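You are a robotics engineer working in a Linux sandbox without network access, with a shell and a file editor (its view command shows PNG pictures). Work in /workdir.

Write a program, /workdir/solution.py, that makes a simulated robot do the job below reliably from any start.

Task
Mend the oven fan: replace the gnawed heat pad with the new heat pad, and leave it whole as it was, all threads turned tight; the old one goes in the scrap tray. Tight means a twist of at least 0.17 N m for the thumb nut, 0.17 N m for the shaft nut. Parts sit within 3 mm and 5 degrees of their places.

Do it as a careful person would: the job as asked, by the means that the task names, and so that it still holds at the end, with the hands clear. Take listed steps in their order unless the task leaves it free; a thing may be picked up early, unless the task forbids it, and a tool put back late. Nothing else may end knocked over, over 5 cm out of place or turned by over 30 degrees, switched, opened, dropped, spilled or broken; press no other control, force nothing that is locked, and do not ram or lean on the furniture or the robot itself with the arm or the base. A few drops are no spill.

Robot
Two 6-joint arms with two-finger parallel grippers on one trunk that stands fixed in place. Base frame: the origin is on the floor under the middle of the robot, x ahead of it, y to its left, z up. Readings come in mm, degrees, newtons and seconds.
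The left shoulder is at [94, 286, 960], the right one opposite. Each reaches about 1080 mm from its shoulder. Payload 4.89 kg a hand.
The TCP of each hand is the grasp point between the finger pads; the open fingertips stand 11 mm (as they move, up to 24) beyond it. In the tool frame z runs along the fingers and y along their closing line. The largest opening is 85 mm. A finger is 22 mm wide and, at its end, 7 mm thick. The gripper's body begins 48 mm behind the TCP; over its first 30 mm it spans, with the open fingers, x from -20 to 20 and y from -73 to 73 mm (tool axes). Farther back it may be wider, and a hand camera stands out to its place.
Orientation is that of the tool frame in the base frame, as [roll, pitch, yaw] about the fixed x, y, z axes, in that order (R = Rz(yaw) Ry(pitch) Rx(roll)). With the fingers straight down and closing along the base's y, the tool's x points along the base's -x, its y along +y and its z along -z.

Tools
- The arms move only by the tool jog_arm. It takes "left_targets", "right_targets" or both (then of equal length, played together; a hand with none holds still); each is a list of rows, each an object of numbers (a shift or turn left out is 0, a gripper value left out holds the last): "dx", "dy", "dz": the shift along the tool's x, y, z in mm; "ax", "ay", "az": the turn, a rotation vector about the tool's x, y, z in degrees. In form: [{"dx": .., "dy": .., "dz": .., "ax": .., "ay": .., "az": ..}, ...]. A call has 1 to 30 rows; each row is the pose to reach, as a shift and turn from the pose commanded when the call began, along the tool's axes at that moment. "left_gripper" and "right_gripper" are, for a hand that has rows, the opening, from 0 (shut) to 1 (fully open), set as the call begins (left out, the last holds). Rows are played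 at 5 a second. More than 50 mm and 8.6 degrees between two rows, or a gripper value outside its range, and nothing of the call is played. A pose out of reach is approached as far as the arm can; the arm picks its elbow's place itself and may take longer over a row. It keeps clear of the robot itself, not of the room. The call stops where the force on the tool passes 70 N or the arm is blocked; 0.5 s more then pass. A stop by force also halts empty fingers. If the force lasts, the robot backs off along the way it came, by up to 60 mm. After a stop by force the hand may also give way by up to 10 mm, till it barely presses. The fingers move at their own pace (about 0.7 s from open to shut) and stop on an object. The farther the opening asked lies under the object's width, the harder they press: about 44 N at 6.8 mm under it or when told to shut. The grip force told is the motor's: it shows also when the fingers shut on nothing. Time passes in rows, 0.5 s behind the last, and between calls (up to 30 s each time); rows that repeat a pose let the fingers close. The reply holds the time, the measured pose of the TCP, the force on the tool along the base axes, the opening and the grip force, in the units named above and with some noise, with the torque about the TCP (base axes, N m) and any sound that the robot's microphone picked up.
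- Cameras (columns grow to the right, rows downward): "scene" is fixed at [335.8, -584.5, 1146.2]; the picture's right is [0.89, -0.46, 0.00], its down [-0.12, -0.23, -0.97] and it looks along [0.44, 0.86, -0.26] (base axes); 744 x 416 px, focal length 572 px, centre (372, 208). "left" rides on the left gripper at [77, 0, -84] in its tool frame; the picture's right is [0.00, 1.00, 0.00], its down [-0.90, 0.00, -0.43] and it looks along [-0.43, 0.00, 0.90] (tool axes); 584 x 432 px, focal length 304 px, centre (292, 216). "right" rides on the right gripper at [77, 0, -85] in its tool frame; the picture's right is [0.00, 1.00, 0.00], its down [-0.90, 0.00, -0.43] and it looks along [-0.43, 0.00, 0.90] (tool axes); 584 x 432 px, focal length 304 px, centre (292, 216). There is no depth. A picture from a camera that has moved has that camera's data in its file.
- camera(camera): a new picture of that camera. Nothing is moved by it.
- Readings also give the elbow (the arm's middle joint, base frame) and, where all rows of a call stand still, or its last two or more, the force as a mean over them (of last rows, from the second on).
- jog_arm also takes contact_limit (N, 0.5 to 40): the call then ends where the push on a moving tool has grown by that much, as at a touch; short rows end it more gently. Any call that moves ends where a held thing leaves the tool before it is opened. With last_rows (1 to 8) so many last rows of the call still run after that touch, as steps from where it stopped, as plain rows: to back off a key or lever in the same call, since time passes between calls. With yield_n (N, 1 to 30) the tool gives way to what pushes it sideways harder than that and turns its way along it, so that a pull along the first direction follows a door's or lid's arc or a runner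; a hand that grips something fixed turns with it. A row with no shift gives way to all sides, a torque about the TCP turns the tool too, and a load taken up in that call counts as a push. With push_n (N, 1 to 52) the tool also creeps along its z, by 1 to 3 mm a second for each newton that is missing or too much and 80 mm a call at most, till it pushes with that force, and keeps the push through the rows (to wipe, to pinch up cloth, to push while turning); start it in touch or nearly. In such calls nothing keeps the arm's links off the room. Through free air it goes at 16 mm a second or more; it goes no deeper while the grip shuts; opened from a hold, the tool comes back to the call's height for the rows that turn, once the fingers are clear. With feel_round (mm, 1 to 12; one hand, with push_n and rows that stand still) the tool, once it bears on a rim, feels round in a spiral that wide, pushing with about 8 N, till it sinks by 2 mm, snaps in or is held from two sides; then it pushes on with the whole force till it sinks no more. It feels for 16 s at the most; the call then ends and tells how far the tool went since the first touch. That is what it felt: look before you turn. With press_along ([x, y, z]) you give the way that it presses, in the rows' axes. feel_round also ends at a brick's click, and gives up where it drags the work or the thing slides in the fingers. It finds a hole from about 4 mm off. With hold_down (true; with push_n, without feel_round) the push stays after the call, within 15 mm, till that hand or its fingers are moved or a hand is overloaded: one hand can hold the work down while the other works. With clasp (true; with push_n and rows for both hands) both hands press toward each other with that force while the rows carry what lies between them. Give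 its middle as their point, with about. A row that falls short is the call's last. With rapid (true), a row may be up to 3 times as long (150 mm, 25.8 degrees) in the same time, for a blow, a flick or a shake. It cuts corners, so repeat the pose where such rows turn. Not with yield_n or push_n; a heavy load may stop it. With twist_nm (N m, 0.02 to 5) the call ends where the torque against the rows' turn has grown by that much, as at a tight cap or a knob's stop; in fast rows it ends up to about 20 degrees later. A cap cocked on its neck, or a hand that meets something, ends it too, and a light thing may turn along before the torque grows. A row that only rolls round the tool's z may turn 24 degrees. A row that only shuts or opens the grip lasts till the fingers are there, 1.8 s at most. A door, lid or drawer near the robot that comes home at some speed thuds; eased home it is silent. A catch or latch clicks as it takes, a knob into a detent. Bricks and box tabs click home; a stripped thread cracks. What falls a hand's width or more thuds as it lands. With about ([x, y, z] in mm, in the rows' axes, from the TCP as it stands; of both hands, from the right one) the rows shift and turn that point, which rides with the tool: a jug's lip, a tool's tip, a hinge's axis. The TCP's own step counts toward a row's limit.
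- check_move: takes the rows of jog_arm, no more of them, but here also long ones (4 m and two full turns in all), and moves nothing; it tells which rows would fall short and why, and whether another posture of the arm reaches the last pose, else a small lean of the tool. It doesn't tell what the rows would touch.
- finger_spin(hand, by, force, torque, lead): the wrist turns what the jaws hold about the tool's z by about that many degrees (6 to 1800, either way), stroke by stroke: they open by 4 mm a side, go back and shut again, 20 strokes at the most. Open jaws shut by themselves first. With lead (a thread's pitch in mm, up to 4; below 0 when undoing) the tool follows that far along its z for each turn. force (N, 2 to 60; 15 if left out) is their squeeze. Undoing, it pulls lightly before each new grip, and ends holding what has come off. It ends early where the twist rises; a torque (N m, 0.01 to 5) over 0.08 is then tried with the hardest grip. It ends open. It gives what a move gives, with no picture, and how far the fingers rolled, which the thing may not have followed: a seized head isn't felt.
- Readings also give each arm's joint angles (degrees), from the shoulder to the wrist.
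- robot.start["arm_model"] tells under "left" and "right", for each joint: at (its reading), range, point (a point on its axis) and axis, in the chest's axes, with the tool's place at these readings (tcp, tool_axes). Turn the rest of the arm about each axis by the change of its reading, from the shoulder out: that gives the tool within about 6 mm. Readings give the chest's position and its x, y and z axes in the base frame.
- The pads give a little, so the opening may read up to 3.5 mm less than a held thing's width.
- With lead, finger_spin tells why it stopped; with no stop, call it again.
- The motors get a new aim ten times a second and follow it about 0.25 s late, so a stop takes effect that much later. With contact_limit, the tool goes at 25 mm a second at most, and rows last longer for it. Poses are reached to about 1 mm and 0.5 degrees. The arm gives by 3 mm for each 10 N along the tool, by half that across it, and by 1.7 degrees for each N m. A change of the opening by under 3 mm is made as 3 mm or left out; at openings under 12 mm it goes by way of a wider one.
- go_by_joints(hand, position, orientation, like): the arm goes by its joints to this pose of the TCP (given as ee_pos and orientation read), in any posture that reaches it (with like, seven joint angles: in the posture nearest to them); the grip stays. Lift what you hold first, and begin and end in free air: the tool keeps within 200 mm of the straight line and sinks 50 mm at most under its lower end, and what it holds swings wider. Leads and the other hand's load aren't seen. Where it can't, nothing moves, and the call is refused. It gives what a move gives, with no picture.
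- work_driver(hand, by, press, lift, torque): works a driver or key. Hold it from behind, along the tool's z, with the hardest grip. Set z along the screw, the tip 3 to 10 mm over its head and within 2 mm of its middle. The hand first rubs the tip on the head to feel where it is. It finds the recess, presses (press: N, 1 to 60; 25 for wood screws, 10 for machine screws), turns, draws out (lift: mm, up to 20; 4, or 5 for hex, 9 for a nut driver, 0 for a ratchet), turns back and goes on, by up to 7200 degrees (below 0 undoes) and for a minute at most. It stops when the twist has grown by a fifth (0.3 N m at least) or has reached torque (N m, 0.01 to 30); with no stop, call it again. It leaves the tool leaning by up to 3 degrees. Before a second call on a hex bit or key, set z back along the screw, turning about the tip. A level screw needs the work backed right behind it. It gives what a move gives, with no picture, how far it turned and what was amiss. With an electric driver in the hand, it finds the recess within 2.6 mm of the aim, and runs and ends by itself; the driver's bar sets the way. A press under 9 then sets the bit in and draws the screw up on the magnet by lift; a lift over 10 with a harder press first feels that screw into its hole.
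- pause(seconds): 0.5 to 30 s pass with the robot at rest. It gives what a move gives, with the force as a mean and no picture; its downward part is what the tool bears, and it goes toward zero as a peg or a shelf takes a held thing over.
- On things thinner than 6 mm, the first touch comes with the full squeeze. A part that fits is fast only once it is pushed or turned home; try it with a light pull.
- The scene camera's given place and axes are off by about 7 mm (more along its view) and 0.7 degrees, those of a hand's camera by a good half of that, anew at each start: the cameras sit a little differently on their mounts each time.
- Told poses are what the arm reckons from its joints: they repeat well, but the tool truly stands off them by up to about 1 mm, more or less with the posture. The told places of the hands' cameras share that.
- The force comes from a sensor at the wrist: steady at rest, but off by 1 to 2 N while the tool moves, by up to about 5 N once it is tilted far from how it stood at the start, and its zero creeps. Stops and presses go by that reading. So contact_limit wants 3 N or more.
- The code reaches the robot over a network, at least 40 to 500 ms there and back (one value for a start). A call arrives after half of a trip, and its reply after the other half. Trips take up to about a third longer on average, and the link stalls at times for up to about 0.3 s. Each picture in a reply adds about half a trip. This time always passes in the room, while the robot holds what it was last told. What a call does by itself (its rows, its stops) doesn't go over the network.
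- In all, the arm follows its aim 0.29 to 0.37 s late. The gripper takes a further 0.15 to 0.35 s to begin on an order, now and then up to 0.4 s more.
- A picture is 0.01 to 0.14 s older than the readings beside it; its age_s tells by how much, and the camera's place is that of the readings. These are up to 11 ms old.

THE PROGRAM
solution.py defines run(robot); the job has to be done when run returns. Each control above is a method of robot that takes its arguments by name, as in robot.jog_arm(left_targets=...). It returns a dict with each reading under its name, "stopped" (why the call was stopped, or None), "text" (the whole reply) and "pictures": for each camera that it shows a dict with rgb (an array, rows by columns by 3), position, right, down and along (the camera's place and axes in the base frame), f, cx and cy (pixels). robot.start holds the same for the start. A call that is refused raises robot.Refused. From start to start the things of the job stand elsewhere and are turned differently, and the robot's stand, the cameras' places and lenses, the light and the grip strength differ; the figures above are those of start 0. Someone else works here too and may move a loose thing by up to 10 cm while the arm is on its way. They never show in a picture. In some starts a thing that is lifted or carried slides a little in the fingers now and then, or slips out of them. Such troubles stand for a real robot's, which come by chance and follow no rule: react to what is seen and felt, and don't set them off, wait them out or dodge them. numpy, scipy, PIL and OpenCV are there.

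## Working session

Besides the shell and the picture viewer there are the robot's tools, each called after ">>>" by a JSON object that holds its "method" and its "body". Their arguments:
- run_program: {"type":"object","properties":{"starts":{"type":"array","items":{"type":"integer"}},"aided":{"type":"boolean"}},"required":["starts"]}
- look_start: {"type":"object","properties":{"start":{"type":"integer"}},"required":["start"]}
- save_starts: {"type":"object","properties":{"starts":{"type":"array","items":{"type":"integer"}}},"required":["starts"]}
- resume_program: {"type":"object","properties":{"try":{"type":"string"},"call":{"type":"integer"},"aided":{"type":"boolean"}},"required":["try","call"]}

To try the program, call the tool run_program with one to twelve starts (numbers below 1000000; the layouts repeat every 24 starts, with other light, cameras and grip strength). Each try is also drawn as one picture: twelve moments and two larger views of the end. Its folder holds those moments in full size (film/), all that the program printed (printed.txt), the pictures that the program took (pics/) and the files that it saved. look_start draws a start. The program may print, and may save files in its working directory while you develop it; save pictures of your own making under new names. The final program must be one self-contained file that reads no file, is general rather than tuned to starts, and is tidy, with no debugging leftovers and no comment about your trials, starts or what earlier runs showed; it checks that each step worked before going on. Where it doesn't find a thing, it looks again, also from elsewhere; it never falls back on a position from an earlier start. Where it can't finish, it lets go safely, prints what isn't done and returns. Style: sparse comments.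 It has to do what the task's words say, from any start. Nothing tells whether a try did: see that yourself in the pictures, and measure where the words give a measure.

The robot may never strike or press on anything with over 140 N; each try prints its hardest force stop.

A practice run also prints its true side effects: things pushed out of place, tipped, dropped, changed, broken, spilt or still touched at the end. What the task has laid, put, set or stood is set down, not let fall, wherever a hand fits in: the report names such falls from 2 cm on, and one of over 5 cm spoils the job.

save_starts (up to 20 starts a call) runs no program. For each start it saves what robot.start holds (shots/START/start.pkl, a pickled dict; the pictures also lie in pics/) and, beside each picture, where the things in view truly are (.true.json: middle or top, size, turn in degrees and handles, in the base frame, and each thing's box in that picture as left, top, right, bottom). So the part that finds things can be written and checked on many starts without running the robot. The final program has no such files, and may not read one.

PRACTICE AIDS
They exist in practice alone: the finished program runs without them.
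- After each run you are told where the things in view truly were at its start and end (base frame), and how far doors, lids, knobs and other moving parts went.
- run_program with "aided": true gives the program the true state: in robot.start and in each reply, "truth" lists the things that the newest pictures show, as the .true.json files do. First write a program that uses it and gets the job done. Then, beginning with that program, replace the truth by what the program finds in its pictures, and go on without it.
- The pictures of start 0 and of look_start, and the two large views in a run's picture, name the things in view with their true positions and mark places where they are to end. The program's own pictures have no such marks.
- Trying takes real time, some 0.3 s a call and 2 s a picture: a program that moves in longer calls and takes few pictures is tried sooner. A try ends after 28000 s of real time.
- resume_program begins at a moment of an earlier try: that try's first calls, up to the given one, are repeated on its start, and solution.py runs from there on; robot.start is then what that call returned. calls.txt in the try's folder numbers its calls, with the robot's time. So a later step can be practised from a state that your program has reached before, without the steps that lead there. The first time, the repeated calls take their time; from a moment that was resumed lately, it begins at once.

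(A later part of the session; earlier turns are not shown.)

View /workdir/m2.png

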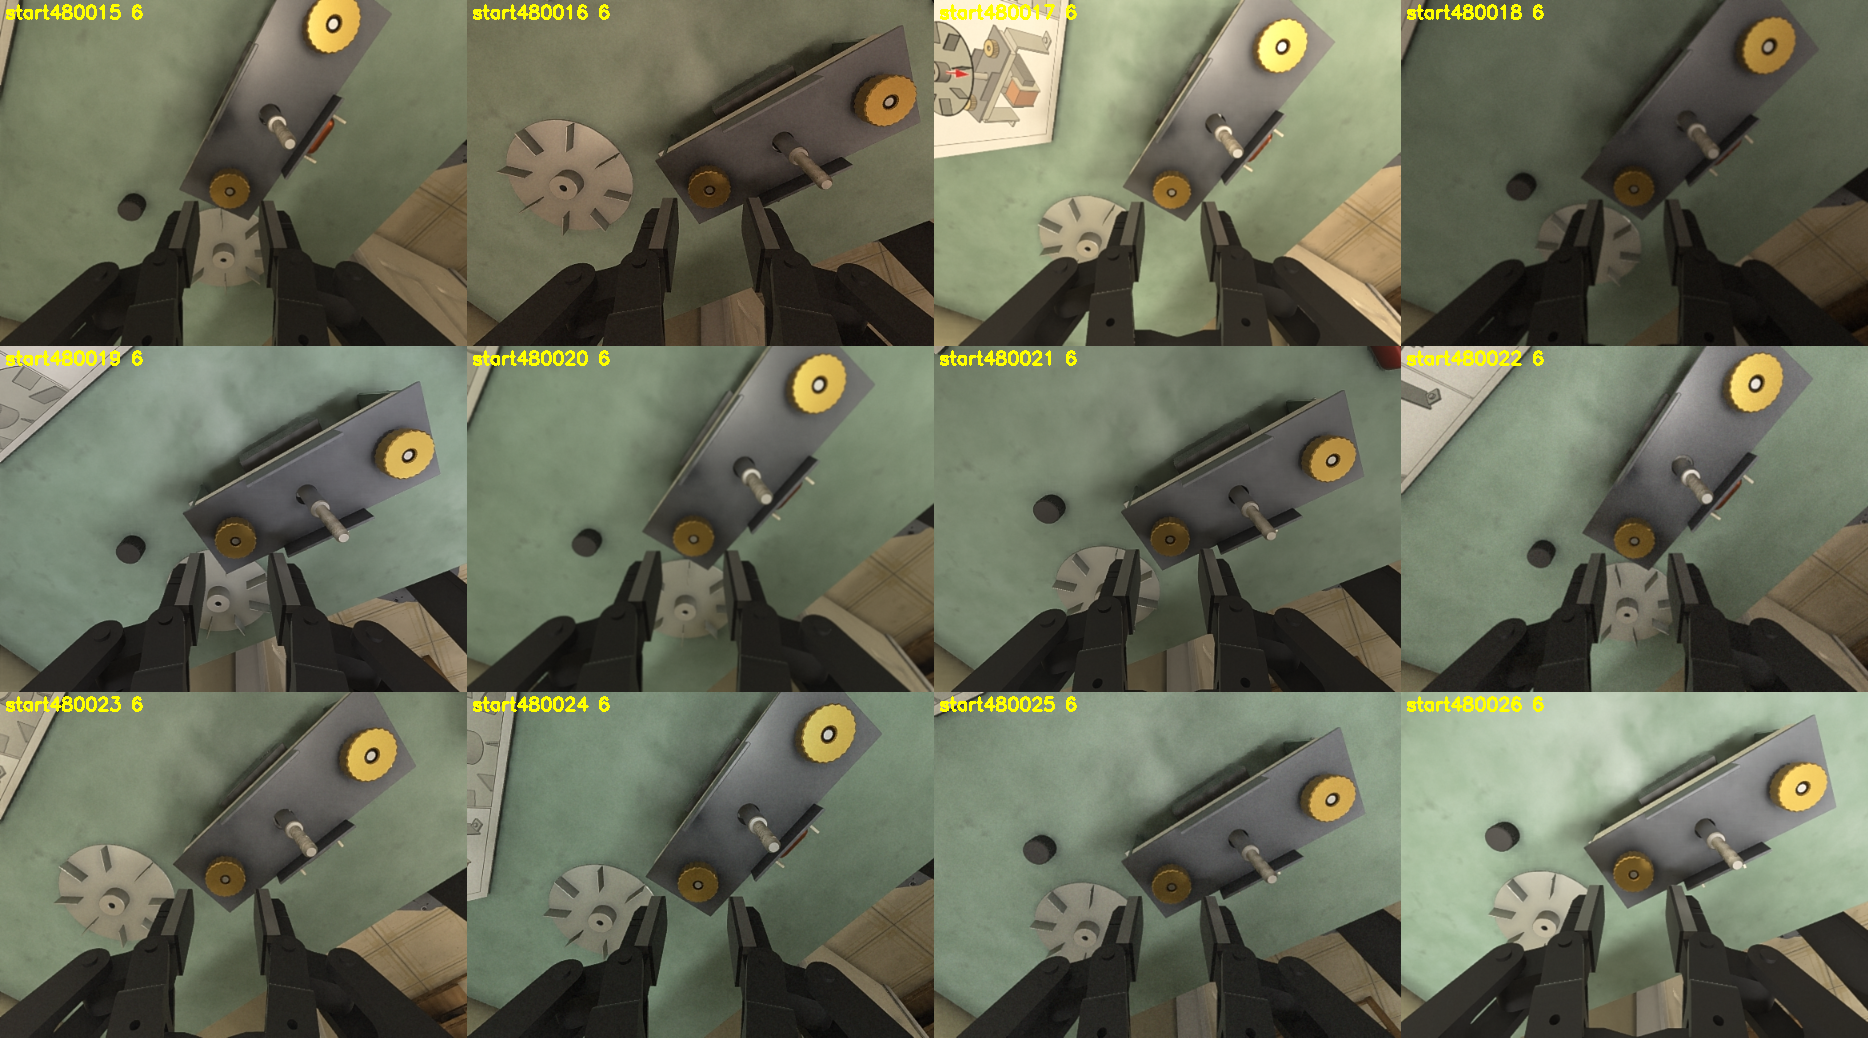

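View /workdir/runs/051_start480020/film.png

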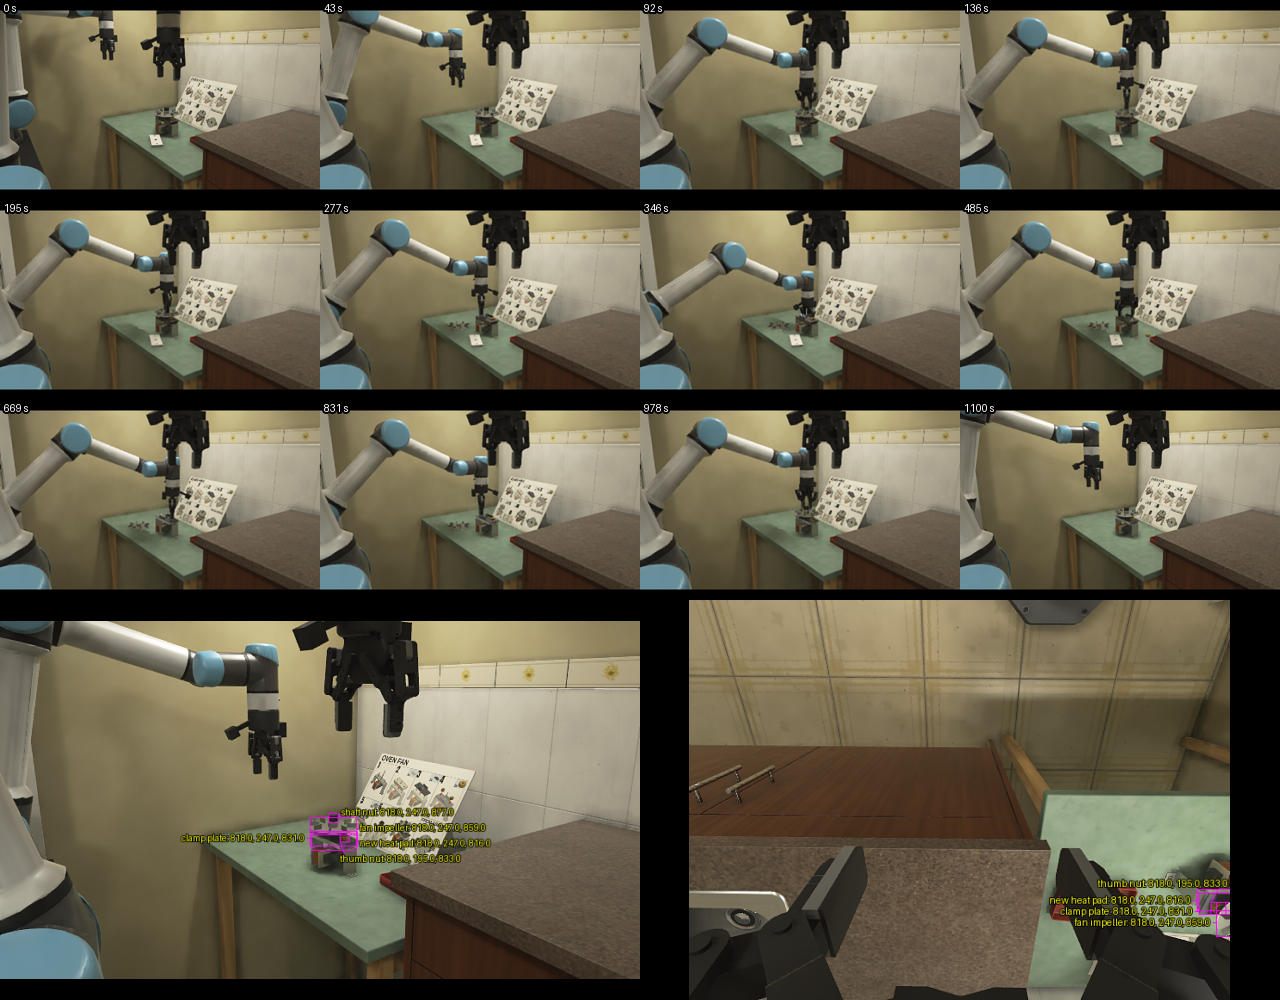

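```bash
cd /workdir && cat > traypics.py <<'E'
# for each run: the hand picture with the most red after the plate came off, last such
import sys,glob,cv2,numpy as np
ims=[]
for run in sorted(glob.glob(f'/workdir/runs/{sys.argv[1]}_*')):
    ps=sorted(glob.glob(run+'/pics/*.png'),key=lambda f:int(f.split('/')[-1].split('_')[0]))
    n=[int(f.split('/')[-1].split('_')[0]) for f in ps]
    big=[i+1 for i in range(len(n)-1) if n[i+1]-n[i]>28]
    cand=ps[big[2]:big[3]]; red=[]
    for p in cand:
        im=cv2.imread(p).astype(float)+3; red.append((im[...,2]>1.9*im[...,1]).mean())
    k=[i for i,r in enumerate(red) if r>0.55*max(red)][-1]
    im=cv2.resize(cv2.imread(cand[k]),None,fx=.6,fy=.6); cv2.putText(im,run.split('_')[-1],(5,18),0,.6,(0,255,255),2); ims.append(im)
while len(ims)%4: ims.append(ims[0]*0)
cv2.imwrite('/workdir/m.png',np.vstack([np.hstack(ims[i:i+4]) for i in range(0,len(ims),4)]))
E
python traypics.py 051
```

```text
(no output)
```

View /workdir/m.png

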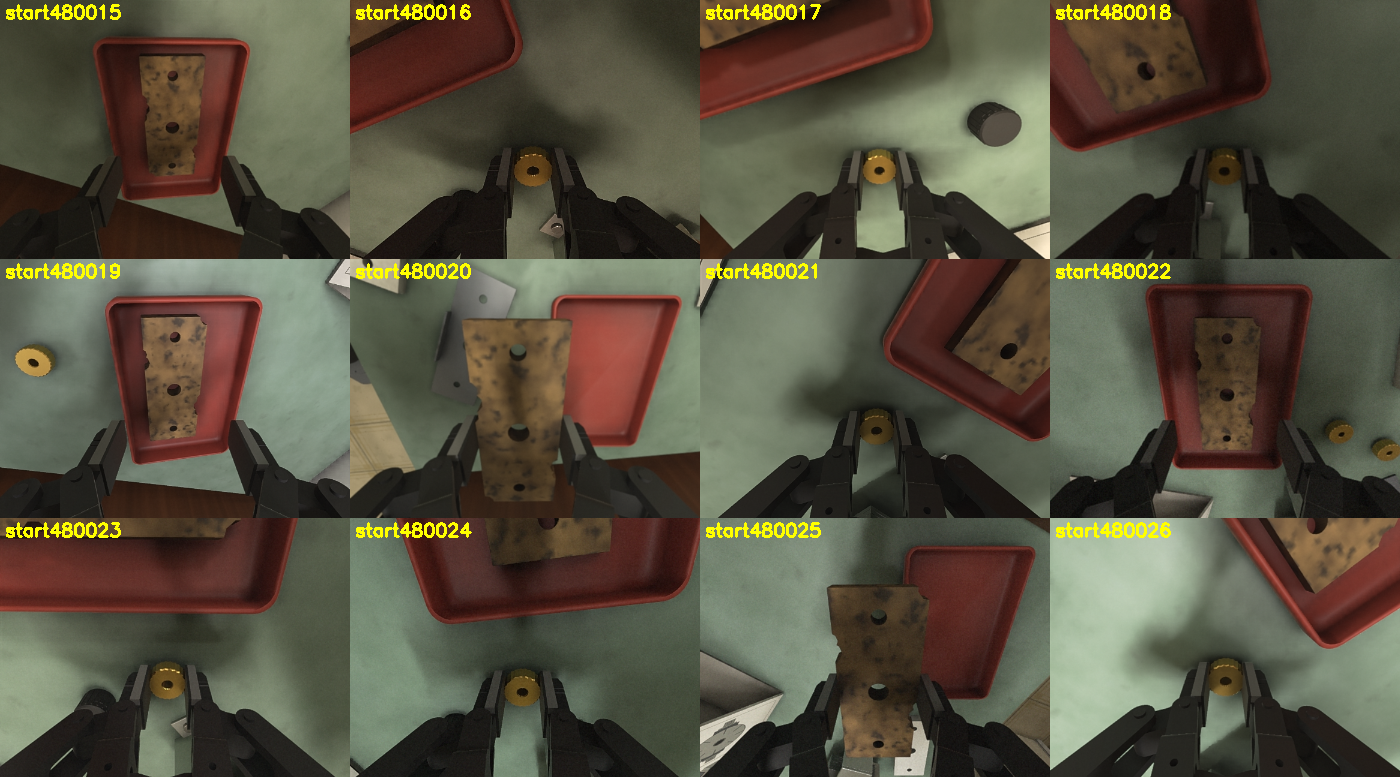

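```bash
cd /workdir && python - <<'E'
import glob,cv2,numpy as np
ps=sorted(glob.glob('runs/051_start480020/pics/*.png'),key=lambda f:int(f.split('/')[-1].split('_')[0]))
n=[int(f.split('/')[-1].split('_')[0]) for f in ps]
big=[i+1 for i in range(len(n)-1) if n[i+1]-n[i]>28]
c=ps[big[2]:big[3]]; red=[(lambda im:(im[...,2]>1.9*im[...,1]).mean())(cv2.imread(p)+3.) for p in c]
k=[i for i,r in enumerate(red) if r>0.55*max(red)][-1]
cv2.imwrite('m.png',np.hstack([cv2.resize(cv2.imread(p),None,fx=.6,fy=.6) for p in c[k+1:k+4]]))
E
```

```text
(no output)
```

View /workdir/m.png

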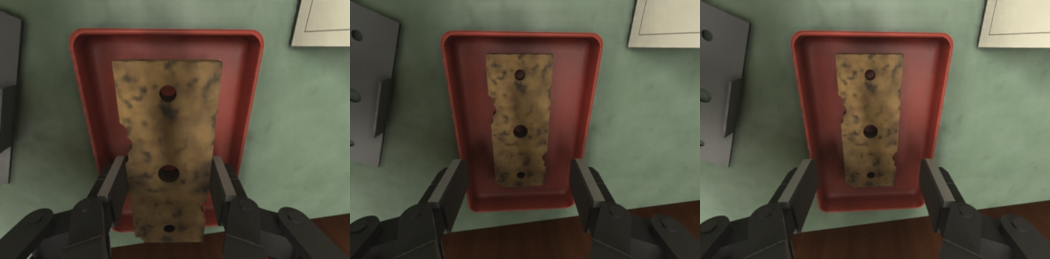

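>>> {"method": "run_program", "body": {"starts": [480027,480028,480029,480030,480031,480032,480033,480034,480035,480036,480037,480038]}}

```text
start 480027: the program ran to its end; ended at 1130 s after 476 calls; force stops 0; side effects: none; picture: runs/052_start480027/film.png
truly, at the start (base frame, mm): new heat pad middle [769.0, -121.0, 746.0], turned 39.0 degrees; clamp plate middle [894.0, -121.0, 831.0], turned -135.0 degrees; fan impeller middle [894.0, -121.0, 859.0], turned -135.0 degrees; thumb nut middle [858.0, -158.0, 833.0], turned -135.0 degrees; shaft nut middle [894.0, -121.0, 877.0], turned -135.0 degrees; gnawed heat pad middle [894.0, -121.0, 816.0], turned -135.0 degrees; scrap tray top [827.0, -271.0, 744.0], turned -163.0 degrees
truly, at the end (base frame, mm): new heat pad middle [895.0, -121.0, 816.0], turned 45.0 degrees; clamp plate middle [895.0, -121.0, 831.0], turned -135.0 degrees; fan impeller middle [895.0, -121.0, 859.0], turned -135.0 degrees; thumb nut middle [858.0, -158.0, 833.0], turned 103.0 degrees; shaft nut middle [894.0, -121.0, 877.0], turned 96.0 degrees; gnawed heat pad middle [826.0, -269.0, 750.0], turned -163.0 degrees; scrap tray top [827.0, -271.0, 744.0], turned -163.0 degrees; scrap tray middle [827.0, -271.0, 752.0], turned -163.0 degrees
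The thumb nut is tight at 0.30 N m.
The thumb nut is tight at 0.51 N m.
The shaft nut is tight at 0.30 N m.
The heat pad is replaced and the fan is whole again.

start 480028: the program ran to its end; ended at 1054 s after 476 calls; force stops 0; side effects: none; picture: runs/052_start480028/film.png
truly, at the start (base frame, mm): new heat pad middle [682.0, 175.0, 746.0], turned 84.0 degrees; clamp plate middle [818.0, 347.0, 831.0], turned -90.0 degrees; fan impeller middle [818.0, 347.0, 859.0], turned -90.0 degrees; thumb nut middle [818.0, 295.0, 833.0], turned -90.0 degrees; shaft nut middle [818.0, 347.0, 877.0], turned -90.0 degrees; gnawed heat pad middle [818.0, 347.0, 816.0], turned -90.0 degrees; scrap tray top [855.0, 86.0, 744.0], turned -117.0 degrees; scrap tray middle [855.0, 86.0, 752.0], turned -117.0 degrees
truly, at the end (base frame, mm): new heat pad middle [819.0, 346.0, 816.0], turned 90.0 degrees; clamp plate middle [819.0, 347.0, 831.0], turned -90.0 degrees; fan impeller middle [818.0, 346.0, 859.0], turned -90.0 degrees; thumb nut middle [818.0, 295.0, 833.0], turned 151.0 degrees; shaft nut middle [818.0, 347.0, 877.0], turned 99.0 degrees; gnawed heat pad middle [853.0, 86.0, 750.0], turned -117.0 degrees; scrap tray top [855.0, 86.0, 744.0], turned -117.0 degrees; scrap tray middle [855.0, 86.0, 752.0], turned -117.0 degrees
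The thumb nut is tight at 0.32 N m.
The thumb nut is tight at 0.30 N m.
The shaft nut is tight at 0.35 N m.
The heat pad is replaced and the fan is whole again.

start 480029: the program ran to its end; ended at 1192 s after 476 calls; force stops 0; side effects: none; picture: runs/052_start480029/film.png
truly, at the start (base frame, mm): new heat pad middle [709.0, 42.0, 746.0], turned 53.0 degrees; clamp plate middle [818.0, 347.0, 831.0], turned -90.0 degrees; fan impeller middle [818.0, 347.0, 859.0], turned -90.0 degrees; thumb nut middle [818.0, 399.0, 833.0], turned -90.0 degrees; thumb nut middle [818.0, 295.0, 833.0], turned -90.0 degrees; shaft nut middle [818.0, 347.0, 877.0], turned -90.0 degrees; gnawed heat pad middle [818.0, 347.0, 816.0], turned -90.0 degrees; scrap tray top [854.0, 130.0, 744.0], turned -85.0 degrees
truly, at the end (base frame, mm): new heat pad middle [819.0, 347.0, 816.0], turned 90.0 degrees; clamp plate middle [819.0, 347.0, 831.0], turned -90.0 degrees; fan impeller middle [818.0, 346.0, 859.0], turned -90.0 degrees; thumb nut middle [818.0, 295.0, 833.0], turned 63.0 degrees; shaft nut middle [818.0, 347.0, 877.0], turned 127.0 degrees; gnawed heat pad middle [853.0, 131.0, 750.0], turned -85.0 degrees; scrap tray top [854.0, 130.0, 744.0], turned -85.0 degrees; scrap tray middle [854.0, 130.0, 752.0], turned -85.0 degrees
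The thumb nut is tight at 0.31 N m.
The thumb nut is tight at 0.35 N m.
The shaft nut is tight at 0.44 N m.
The heat pad is replaced and the fan is whole again.

start 480030: the program ran to its end; ended at 1342 s after 558 calls; force stops 0; side effects: none; picture: runs/052_start480030/film.png
truly, at the start (base frame, mm): new heat pad middle [727.0, -41.0, 746.0], turned 40.0 degrees; clamp plate middle [818.0, 247.0, 831.0], turned -90.0 degrees; fan impeller middle [818.0, 247.0, 859.0], turned -90.0 degrees; thumb nut middle [818.0, 195.0, 833.0], turned -90.0 degrees; shaft nut middle [818.0, 247.0, 877.0], turned -90.0 degrees; gnawed heat pad middle [818.0, 247.0, 816.0], turned -90.0 degrees; scrap tray top [912.0, 83.0, 744.0], turned -98.0 degrees
truly, at the end (base frame, mm): new heat pad middle [818.0, 247.0, 816.0], turned 90.0 degrees; clamp plate middle [818.0, 247.0, 831.0], turned -90.0 degrees; fan impeller middle [818.0, 247.0, 859.0], turned -90.0 degrees; thumb nut middle [818.0, 195.0, 833.0], turned 131.0 degrees; shaft nut middle [818.0, 247.0, 877.0], turned -139.0 degrees; gnawed heat pad middle [909.0, 84.0, 750.0], turned -98.0 degrees; scrap tray top [912.0, 83.0, 744.0], turned -98.0 degrees; scrap tray middle [912.0, 83.0, 752.0], turned -98.0 degrees
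Trying again: the thumb nut slipped out of the fingers.
Trying again: the gnawed pad slipped out of the fingers.
The thumb nut is tight at 0.35 N m.
The thumb nut is tight at 0.32 N m.
Trying again: the shaft nut slipped out of the fingers.
Trying again: the shaft nut slipped out of the fingers.
The shaft nut is tight at 0.29 N m.
The heat pad is replaced and the fan is whole again.

start 480031: the program ran to its end; ended at 1214 s after 513 calls; force stops 0; side effects: none; picture: runs/052_start480031/film.png
truly, at the start (base frame, mm): new heat pad middle [768.0, 264.0, 746.0], turned -77.0 degrees; clamp plate middle [868.0, 347.0, 831.0], turned -90.0 degrees; fan impeller middle [868.0, 347.0, 859.0], turned -90.0 degrees; thumb nut middle [868.0, 295.0, 833.0], turned -90.0 degrees; shaft nut middle [868.0, 347.0, 877.0], turned -90.0 degrees; gnawed heat pad middle [868.0, 347.0, 816.0], turned -90.0 degrees; scrap tray top [955.0, 92.0, 744.0], turned -96.0 degrees
truly, at the end (base frame, mm): new heat pad middle [869.0, 347.0, 816.0], turned -90.0 degrees; clamp plate middle [869.0, 347.0, 831.0], turned -90.0 degrees; fan impeller middle [868.0, 347.0, 859.0], turned -90.0 degrees; thumb nut middle [868.0, 295.0, 833.0], turned 119.0 degrees; shaft nut middle [868.0, 347.0, 877.0], turned 115.0 degrees; gnawed heat pad middle [953.0, 100.0, 750.0], turned -96.0 degrees
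Trying again: the impeller slipped out of the fingers.
Trying again: the thumb nut slipped out of the fingers.
The thumb nut is tight at 0.29 N m.
The thumb nut is tight at 0.33 N m.
The shaft nut is tight at 0.34 N m.
The heat pad is replaced and the fan is whole again.

start 480032: the program ran to its end; ended at 1067 s after 500 calls; force stops 0; side effects: none; picture: runs/052_start480032/film.png
truly, at the start (base frame, mm): new heat pad middle [710.0, -12.0, 746.0], turned -46.0 degrees; clamp plate middle [818.0, 297.0, 831.0], turned -90.0 degrees; fan impeller middle [818.0, 297.0, 859.0], turned -90.0 degrees; thumb nut middle [818.0, 349.0, 833.0], turned -90.0 degrees; thumb nut middle [818.0, 245.0, 833.0], turned -90.0 degrees; shaft nut middle [818.0, 297.0, 877.0], turned -90.0 degrees; gnawed heat pad middle [818.0, 297.0, 816.0], turned -90.0 degrees; scrap tray top [887.0, 20.0, 744.0], turned -111.0 degrees
truly, at the end (base frame, mm): new heat pad middle [818.0, 296.0, 816.0], turned -90.0 degrees; clamp plate middle [818.0, 297.0, 831.0], turned -90.0 degrees; fan impeller middle [818.0, 297.0, 859.0], turned -90.0 degrees; thumb nut middle [818.0, 245.0, 833.0], turned 164.0 degrees; shaft nut middle [818.0, 297.0, 877.0], turned 102.0 degrees
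Trying again: the thumb nut slipped out of the fingers.
Trying again: the new pad slipped out of the fingers.
The thumb nut is tight at 0.31 N m.
The thumb nut is tight at 0.33 N m.
The shaft nut is tight at 0.47 N m.
The heat pad is replaced and the fan is whole again.

start 480033: the program ran to its end; ended at 1277 s after 508 calls; force stops 0; side effects: none; picture: runs/052_start480033/film.png
truly, at the start (base frame, mm): new heat pad middle [800.0, 72.0, 746.0], turned 68.0 degrees; clamp plate middle [918.0, 347.0, 831.0], turned -90.0 degrees; fan impeller middle [918.0, 347.0, 859.0], turned -90.0 degrees; thumb nut middle [918.0, 399.0, 833.0], turned -90.0 degrees; thumb nut middle [918.0, 295.0, 833.0], turned -90.0 degrees; shaft nut middle [918.0, 347.0, 877.0], turned -90.0 degrees; gnawed heat pad middle [918.0, 347.0, 816.0], turned -90.0 degrees; scrap tray top [930.0, 76.0, 744.0], turned -93.0 degrees
truly, at the end (base frame, mm): new heat pad middle [918.0, 347.0, 816.0], turned 90.0 degrees; clamp plate middle [918.0, 347.0, 831.0], turned -90.0 degrees; fan impeller middle [918.0, 347.0, 859.0], turned -90.0 degrees; thumb nut middle [918.0, 295.0, 833.0], turned 101.0 degrees; shaft nut middle [918.0, 347.0, 877.0], turned 159.0 degrees; gnawed heat pad middle [927.0, 84.0, 750.0], turned -93.0 degrees; scrap tray top [930.0, 76.0, 744.0], turned -93.0 degrees; scrap tray middle [930.0, 76.0, 752.0], turned -93.0 degrees
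The thumb nut is tight at 0.36 N m.
The thumb nut is tight at 0.29 N m.
Trying again: the shaft nut slipped out of the fingers.
The shaft nut is tight at 0.29 N m.
The heat pad is replaced and the fan is whole again.

start 480034: the program ran to its end; ended at 1014 s after 461 calls; force stops 0; side effects: none; picture: runs/052_start480034/film.png
truly, at the start (base frame, mm): new heat pad middle [930.0, 418.0, 746.0], turned -80.0 degrees; clamp plate middle [868.0, 297.0, 831.0], turned -90.0 degrees; fan impeller middle [868.0, 297.0, 859.0], turned -90.0 degrees; thumb nut middle [868.0, 245.0, 833.0], turned -90.0 degrees; shaft nut middle [868.0, 297.0, 877.0], turned -90.0 degrees; gnawed heat pad middle [868.0, 297.0, 816.0], turned -90.0 degrees; scrap tray top [814.0, 84.0, 744.0], turned -152.0 degrees
truly, at the end (base frame, mm): new heat pad middle [867.0, 297.0, 816.0], turned -90.0 degrees; clamp plate middle [868.0, 296.0, 831.0], turned -90.0 degrees; fan impeller middle [868.0, 297.0, 859.0], turned -90.0 degrees; thumb nut middle [868.0, 245.0, 833.0], turned 164.0 degrees; shaft nut middle [868.0, 297.0, 877.0], turned 59.0 degrees; gnawed heat pad middle [812.0, 85.0, 750.0], turned -152.0 degrees; scrap tray top [814.0, 84.0, 744.0], turned -152.0 degrees; scrap tray middle [814.0, 84.0, 752.0], turned -152.0 degrees
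The thumb nut is tight at 0.35 N m.
The thumb nut is tight at 0.32 N m.
The shaft nut is tight at 0.29 N m.
The heat pad is replaced and the fan is whole again.

start 480035: the program ran to its end; ended at 1082 s after 462 calls; force stops 0; side effects: none; picture: runs/052_start480035/film.png
truly, at the start (base frame, mm): new heat pad middle [708.0, 194.0, 746.0], turned -65.0 degrees; clamp plate middle [818.0, 247.0, 831.0], turned -90.0 degrees; fan impeller middle [818.0, 247.0, 859.0], turned -90.0 degrees; thumb nut middle [818.0, 299.0, 833.0], turned -90.0 degrees; thumb nut middle [818.0, 195.0, 833.0], turned -90.0 degrees; shaft nut middle [818.0, 247.0, 877.0], turned -90.0 degrees; gnawed heat pad middle [818.0, 247.0, 816.0], turned -90.0 degrees; scrap tray top [827.0, -45.0, 744.0], turned -86.0 degrees
truly, at the end (base frame, mm): new heat pad middle [819.0, 247.0, 816.0], turned -90.0 degrees; clamp plate middle [819.0, 247.0, 831.0], turned -90.0 degrees; fan impeller middle [818.0, 247.0, 859.0], turned -90.0 degrees; thumb nut middle [818.0, 195.0, 833.0], turned 88.0 degrees; shaft nut middle [818.0, 247.0, 877.0], turned 125.0 degrees; gnawed heat pad middle [827.0, -47.0, 750.0], turned -85.0 degrees
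The thumb nut is tight at 0.28 N m.
The thumb nut is tight at 0.29 N m.
The shaft nut is tight at 0.29 N m.
The heat pad is replaced and the fan is whole again.

start 480036: the program ran to its end; ended at 1108 s after 465 calls; force stops 0; side effects: none; picture: runs/052_start480036/film.png
truly, at the start (base frame, mm): new heat pad middle [753.0, -7.0, 746.0], turned -68.0 degrees; clamp plate middle [868.0, 297.0, 831.0], turned -90.0 degrees; fan impeller middle [868.0, 297.0, 859.0], turned -90.0 degrees; thumb nut middle [868.0, 245.0, 833.0], turned -90.0 degrees; shaft nut middle [868.0, 297.0, 877.0], turned -90.0 degrees; gnawed heat pad middle [868.0, 297.0, 816.0], turned -90.0 degrees; scrap tray top [929.0, 14.0, 744.0], turned -107.0 degrees
truly, at the end (base frame, mm): new heat pad middle [867.0, 296.0, 816.0], turned -90.0 degrees; clamp plate middle [868.0, 296.0, 831.0], turned -90.0 degrees; fan impeller middle [868.0, 296.0, 859.0], turned -90.0 degrees; thumb nut middle [868.0, 245.0, 833.0], turned 132.0 degrees; shaft nut middle [868.0, 297.0, 877.0], turned 106.0 degrees; gnawed heat pad middle [928.0, 14.0, 750.0], turned -107.0 degrees; scrap tray top [929.0, 14.0, 744.0], turned -107.0 degrees
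The thumb nut is tight at 0.29 N m.
The thumb nut is tight at 0.29 N m.
The shaft nut is tight at 0.29 N m.
The heat pad is replaced and the fan is whole again.

start 480037: the program ran to its end; ended at 1612 s after 658 calls; force stops 0; side effects: none; picture: runs/052_start480037/film.png
truly, at the start (base frame, mm): new heat pad middle [756.0, 203.0, 746.0], turned 3.0 degrees; clamp plate middle [868.0, 297.0, 831.0], turned -90.0 degrees; fan impeller middle [868.0, 297.0, 859.0], turned -90.0 degrees; thumb nut middle [868.0, 245.0, 833.0], turned -90.0 degrees; shaft nut middle [868.0, 297.0, 877.0], turned -90.0 degrees; gnawed heat pad middle [868.0, 297.0, 816.0], turned -90.0 degrees; scrap tray top [782.0, 49.0, 744.0], turned -16.0 degrees; scrap tray middle [782.0, 49.0, 752.0], turned -16.0 degrees
truly, at the end (base frame, mm): new heat pad middle [868.0, 297.0, 816.0], turned 90.0 degrees; clamp plate middle [868.0, 296.0, 831.0], turned -90.0 degrees; fan impeller middle [868.0, 297.0, 859.0], turned -90.0 degrees; thumb nut middle [868.0, 245.0, 833.0], turned 72.0 degrees; shaft nut middle [868.0, 297.0, 877.0], turned 107.0 degrees; gnawed heat pad middle [781.0, 49.0, 750.0], turned 164.0 degrees; scrap tray top [782.0, 49.0, 744.0], turned -16.0 degrees; scrap tray middle [782.0, 49.0, 752.0], turned -16.0 degrees
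The thumb nut is tight at 0.34 N m.
Trying again: the thumb nut slipped out of the fingers.
Trying again: the thumb nut slipped out of the fingers.
Trying again: the thumb nut slipped out of the fingers.
Trying again: the thumb nut slipped out of the fingers.
The thumb nut is tight at 0.28 N m.
The shaft nut is tight at 0.32 N m.
The heat pad is replaced and the fan is whole again.

start 480038: the program ran to its end; ended at 1138 s after 484 calls; force stops 0; side effects: none; picture: runs/052_start480038/film.png
truly, at the start (base frame, mm): new heat pad middle [748.0, 146.0, 746.0], turned 94.0 degrees; clamp plate middle [818.0, 297.0, 831.0], turned -90.0 degrees; fan impeller middle [818.0, 297.0, 859.0], turned -90.0 degrees; thumb nut middle [818.0, 349.0, 833.0], turned -90.0 degrees; thumb nut middle [818.0, 245.0, 833.0], turned -90.0 degrees; shaft nut middle [818.0, 297.0, 877.0], turned -90.0 degrees; gnawed heat pad middle [818.0, 297.0, 816.0], turned -90.0 degrees; scrap tray top [871.0, 67.0, 744.0], turned -90.0 degrees
truly, at the end (base frame, mm): new heat pad middle [818.0, 297.0, 816.0], turned 90.0 degrees; clamp plate middle [819.0, 297.0, 831.0], turned -90.0 degrees; fan impeller middle [818.0, 296.0, 859.0], turned -90.0 degrees; thumb nut middle [818.0, 245.0, 833.0], turned 74.0 degrees; shaft nut middle [818.0, 297.0, 877.0], turned 99.0 degrees; gnawed heat pad middle [870.0, 68.0, 750.0], turned -90.0 degrees; scrap tray top [871.0, 67.0, 744.0], turned -90.0 degrees; scrap tray middle [871.0, 67.0, 752.0], turned -90.0 degrees
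The thumb nut is tight at 0.37 N m.
The thumb nut is tight at 0.28 N m.
The shaft nut is tight at 0.38 N m.
The heat pad is replaced and the fan is whole again.
```

```bash
cd /workdir; cmp solution.py final_v3.py && echo same; python nutpics.py 052 && cp m.png m2.png; ls runs/052_start480037/pics | wc -l; head -3 runs/052_start480037/calls.txt | cut -c1-200; grep -n -i "left the tool\|thud" runs/052_start480037/calls.txt | cut -c1-220 | head
```

```text
same
330
1 1.4 s jog_arm
2 1.6 s camera
3 7.3 s jog_arm
```

View /workdir/m2.png

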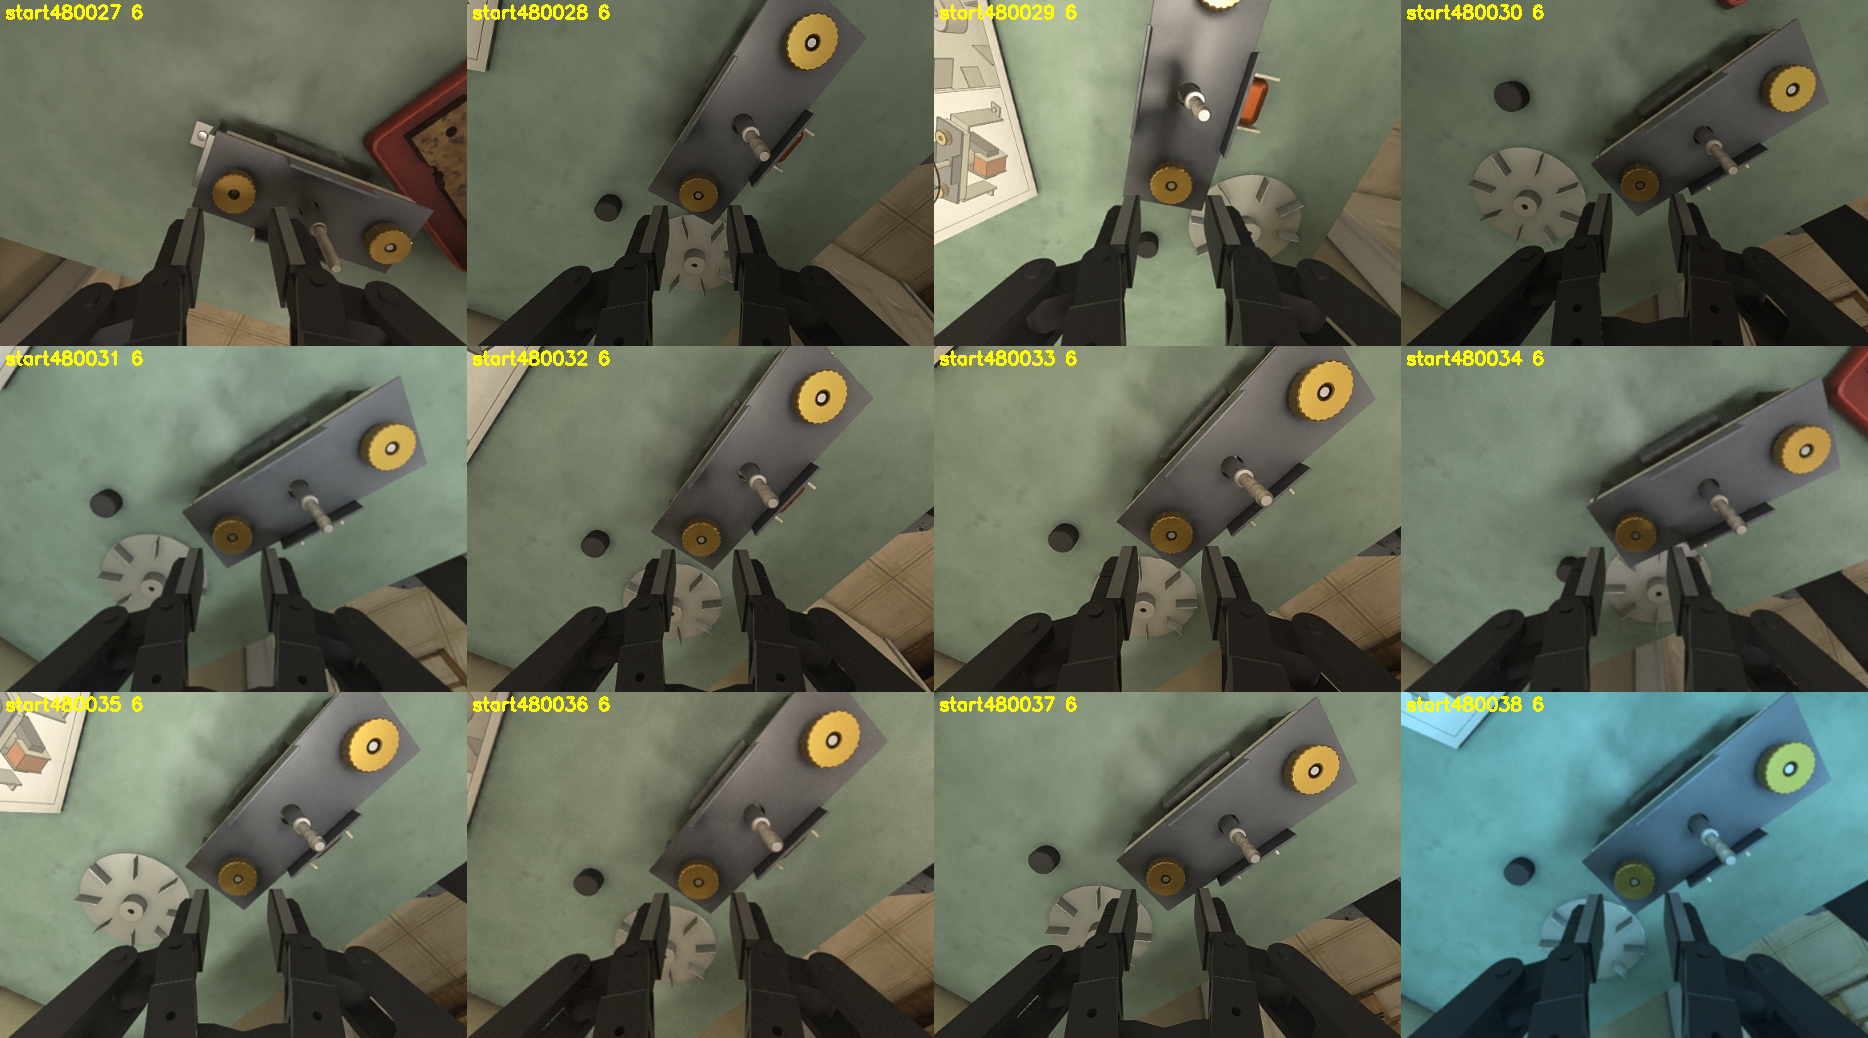

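```bash
cd /workdir && python - <<'E'
import glob,cv2,numpy as np,json
def pics(run):
    ps=sorted(glob.glob(f'runs/{run}/pics/*.png'),key=lambda f:int(f.split('/')[-1].split('_')[0]))
    n=[int(f.split('/')[-1].split('_')[0]) for f in ps]
    return ps,n,[i+1 for i in range(len(n)-1) if n[i+1]-n[i]>28]
def lab(im,t): im=im.copy(); cv2.putText(im,t,(4,16),0,.5,(0,255,255),2); return im
ps,n,big=pics('052_start480027')
row=[]
for k in (big[3],big[4]):
    im=cv2.imread(ps[k]); row.append(lab(cv2.resize(cv2.convertScaleAbs(im[170:300,204:380],alpha=1.7),(350,259),interpolation=cv2.INTER_CUBIC),f'27: {n[k]}'))
ps,n,big=pics('052_start480032')
c=ps[big[2]:big[3]]; red=[(lambda im:(im[...,2]>1.9*im[...,1]).mean())(cv2.imread(p)+3.) for p in c]
k=[i for i,r in enumerate(red) if r>0.4*max(red)]
row+=[lab(cv2.resize(cv2.imread(c[i]),(350,259)),'32: '+c[i].split('/')[-1]) for i in k[-2:]]
cv2.imwrite('m2.png',np.hstack(row))
ps,n,big=pics('052_start480037')
c=list(range(big[3],big[4])); print(len(c),[n[i] for i in c])
ims=[lab(cv2.resize(cv2.imread(ps[i]),(195,144)),str(n[i])) for i in c]
while len(ims)%10: ims.append(ims[0]*0)
cv2.imwrite('m.png',np.vstack([np.hstack(ims[i:i+10]) for i in range(0,len(ims),10)]))
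E
```

```text
87 [363, 367, 369, 371, 373, 377, 379, 381, 384, 386, 388, 390, 392, 394, 396, 398, 404, 406, 408, 410, 412, 414, 416, 425, 427, 429, 431, 433, 436, 438, 440, 442, 444, 446, 451, 453, 455, 458, 460, 462, 464, 466, 468, 471, 473, 476, 482, 484, 486, 488, 490, 492, 494, 498, 500, 502, 504, 508, 515, 517, 519, 522, 524, 526, 528, 531, 533, 535, 537, 540, 545, 548, 550, 552, 554, 559, 561, 563, 565, 567, 569, 571, 573, 576, 578, 580, 583]
```

View /workdir/m2.png

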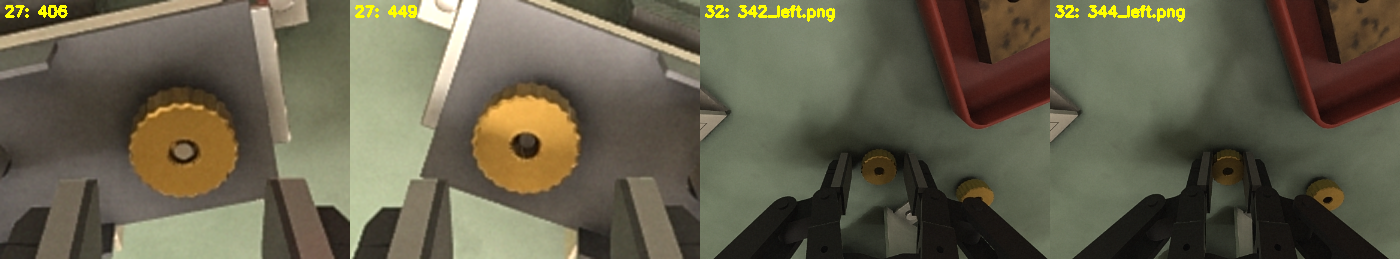

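View /workdir/m.png

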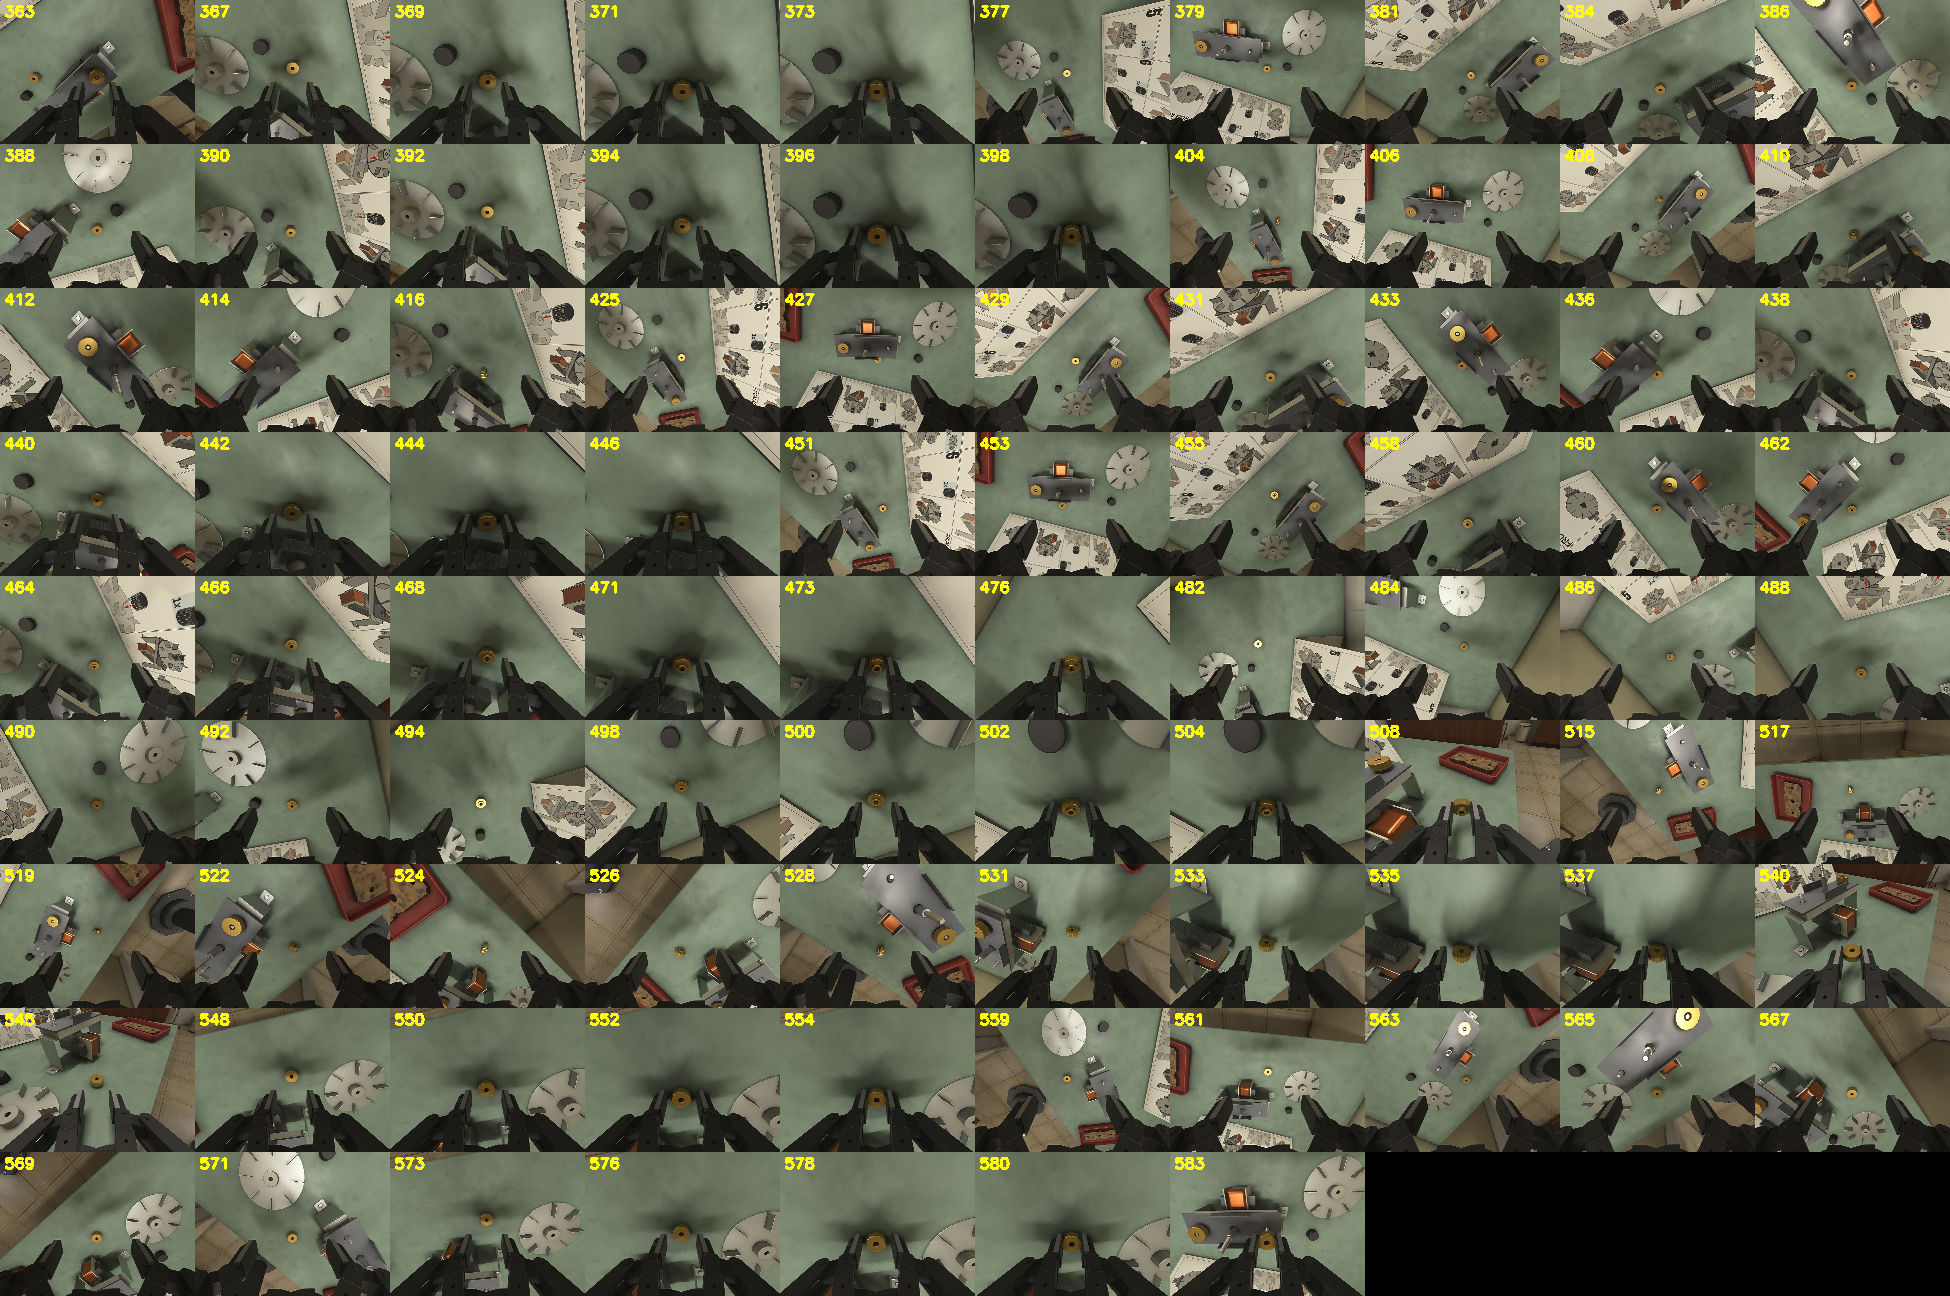

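```bash
cd /workdir && python - <<'E'
import glob
for run in sorted(glob.glob('runs/05[12]_*')):
    n=sorted(int(f.split('/')[-1].split('_')[0]) for f in glob.glob(run+'/pics/*.png'))
    print(run[-6:],[b-a for a,b in zip(n,n[1:]) if b-a>28],end=' | ')
E
cat > solution.py <<'E'
def run(robot):
    r = robot.camera(camera='right')
    for t in r['truth']:
        print(t['name'], t.get('centre'), t.get('tilt'), t.get('foot_top_z'))
E
```

```text
480015 [53, 47, 45, 52, 58, 54] | 480016 [52, 47, 45, 54, 52, 52] | 480017 [53, 47, 44, 57, 56, 52] | 480018 [53, 47, 43, 53, 55, 54] | 480019 [54, 47, 45, 53, 52, 53] | 480020 [53, 47, 43, 53, 56, 60] | 480021 [54, 47, 45, 56, 51, 55] | 480022 [54, 47, 45, 57, 57, 53] | 480023 [53, 47, 43, 60, 57, 51] | 480024 [52, 47, 43, 57, 56, 55] | 480025 [53, 47, 44, 57, 51, 55] | 480026 [52, 46, 45, 53, 52, 54] | 480027 [52, 64, 55, 64, 32, 51] | 480028 [53, 47, 45, 56, 57, 57] | 480029 [53, 47, 45, 57, 64, 51] | 480030 [53, 47, 44, 58, 53, 60] | 480031 [53, 45, 44, 53, 53, 54] | 480032 [52, 46, 43, 52, 56, 56] | 480033 [53, 46, 45, 58, 56, 54] | 480034 [52, 47, 45, 52, 51, 57] | 480035 [53, 47, 43, 58, 55, 53] | 480036 [53, 46, 45, 58, 56, 54] | 480037 [53, 47, 43, 53, 53, 54] | 480038 [53, 47, 45, 52, 53, 56] | 
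```

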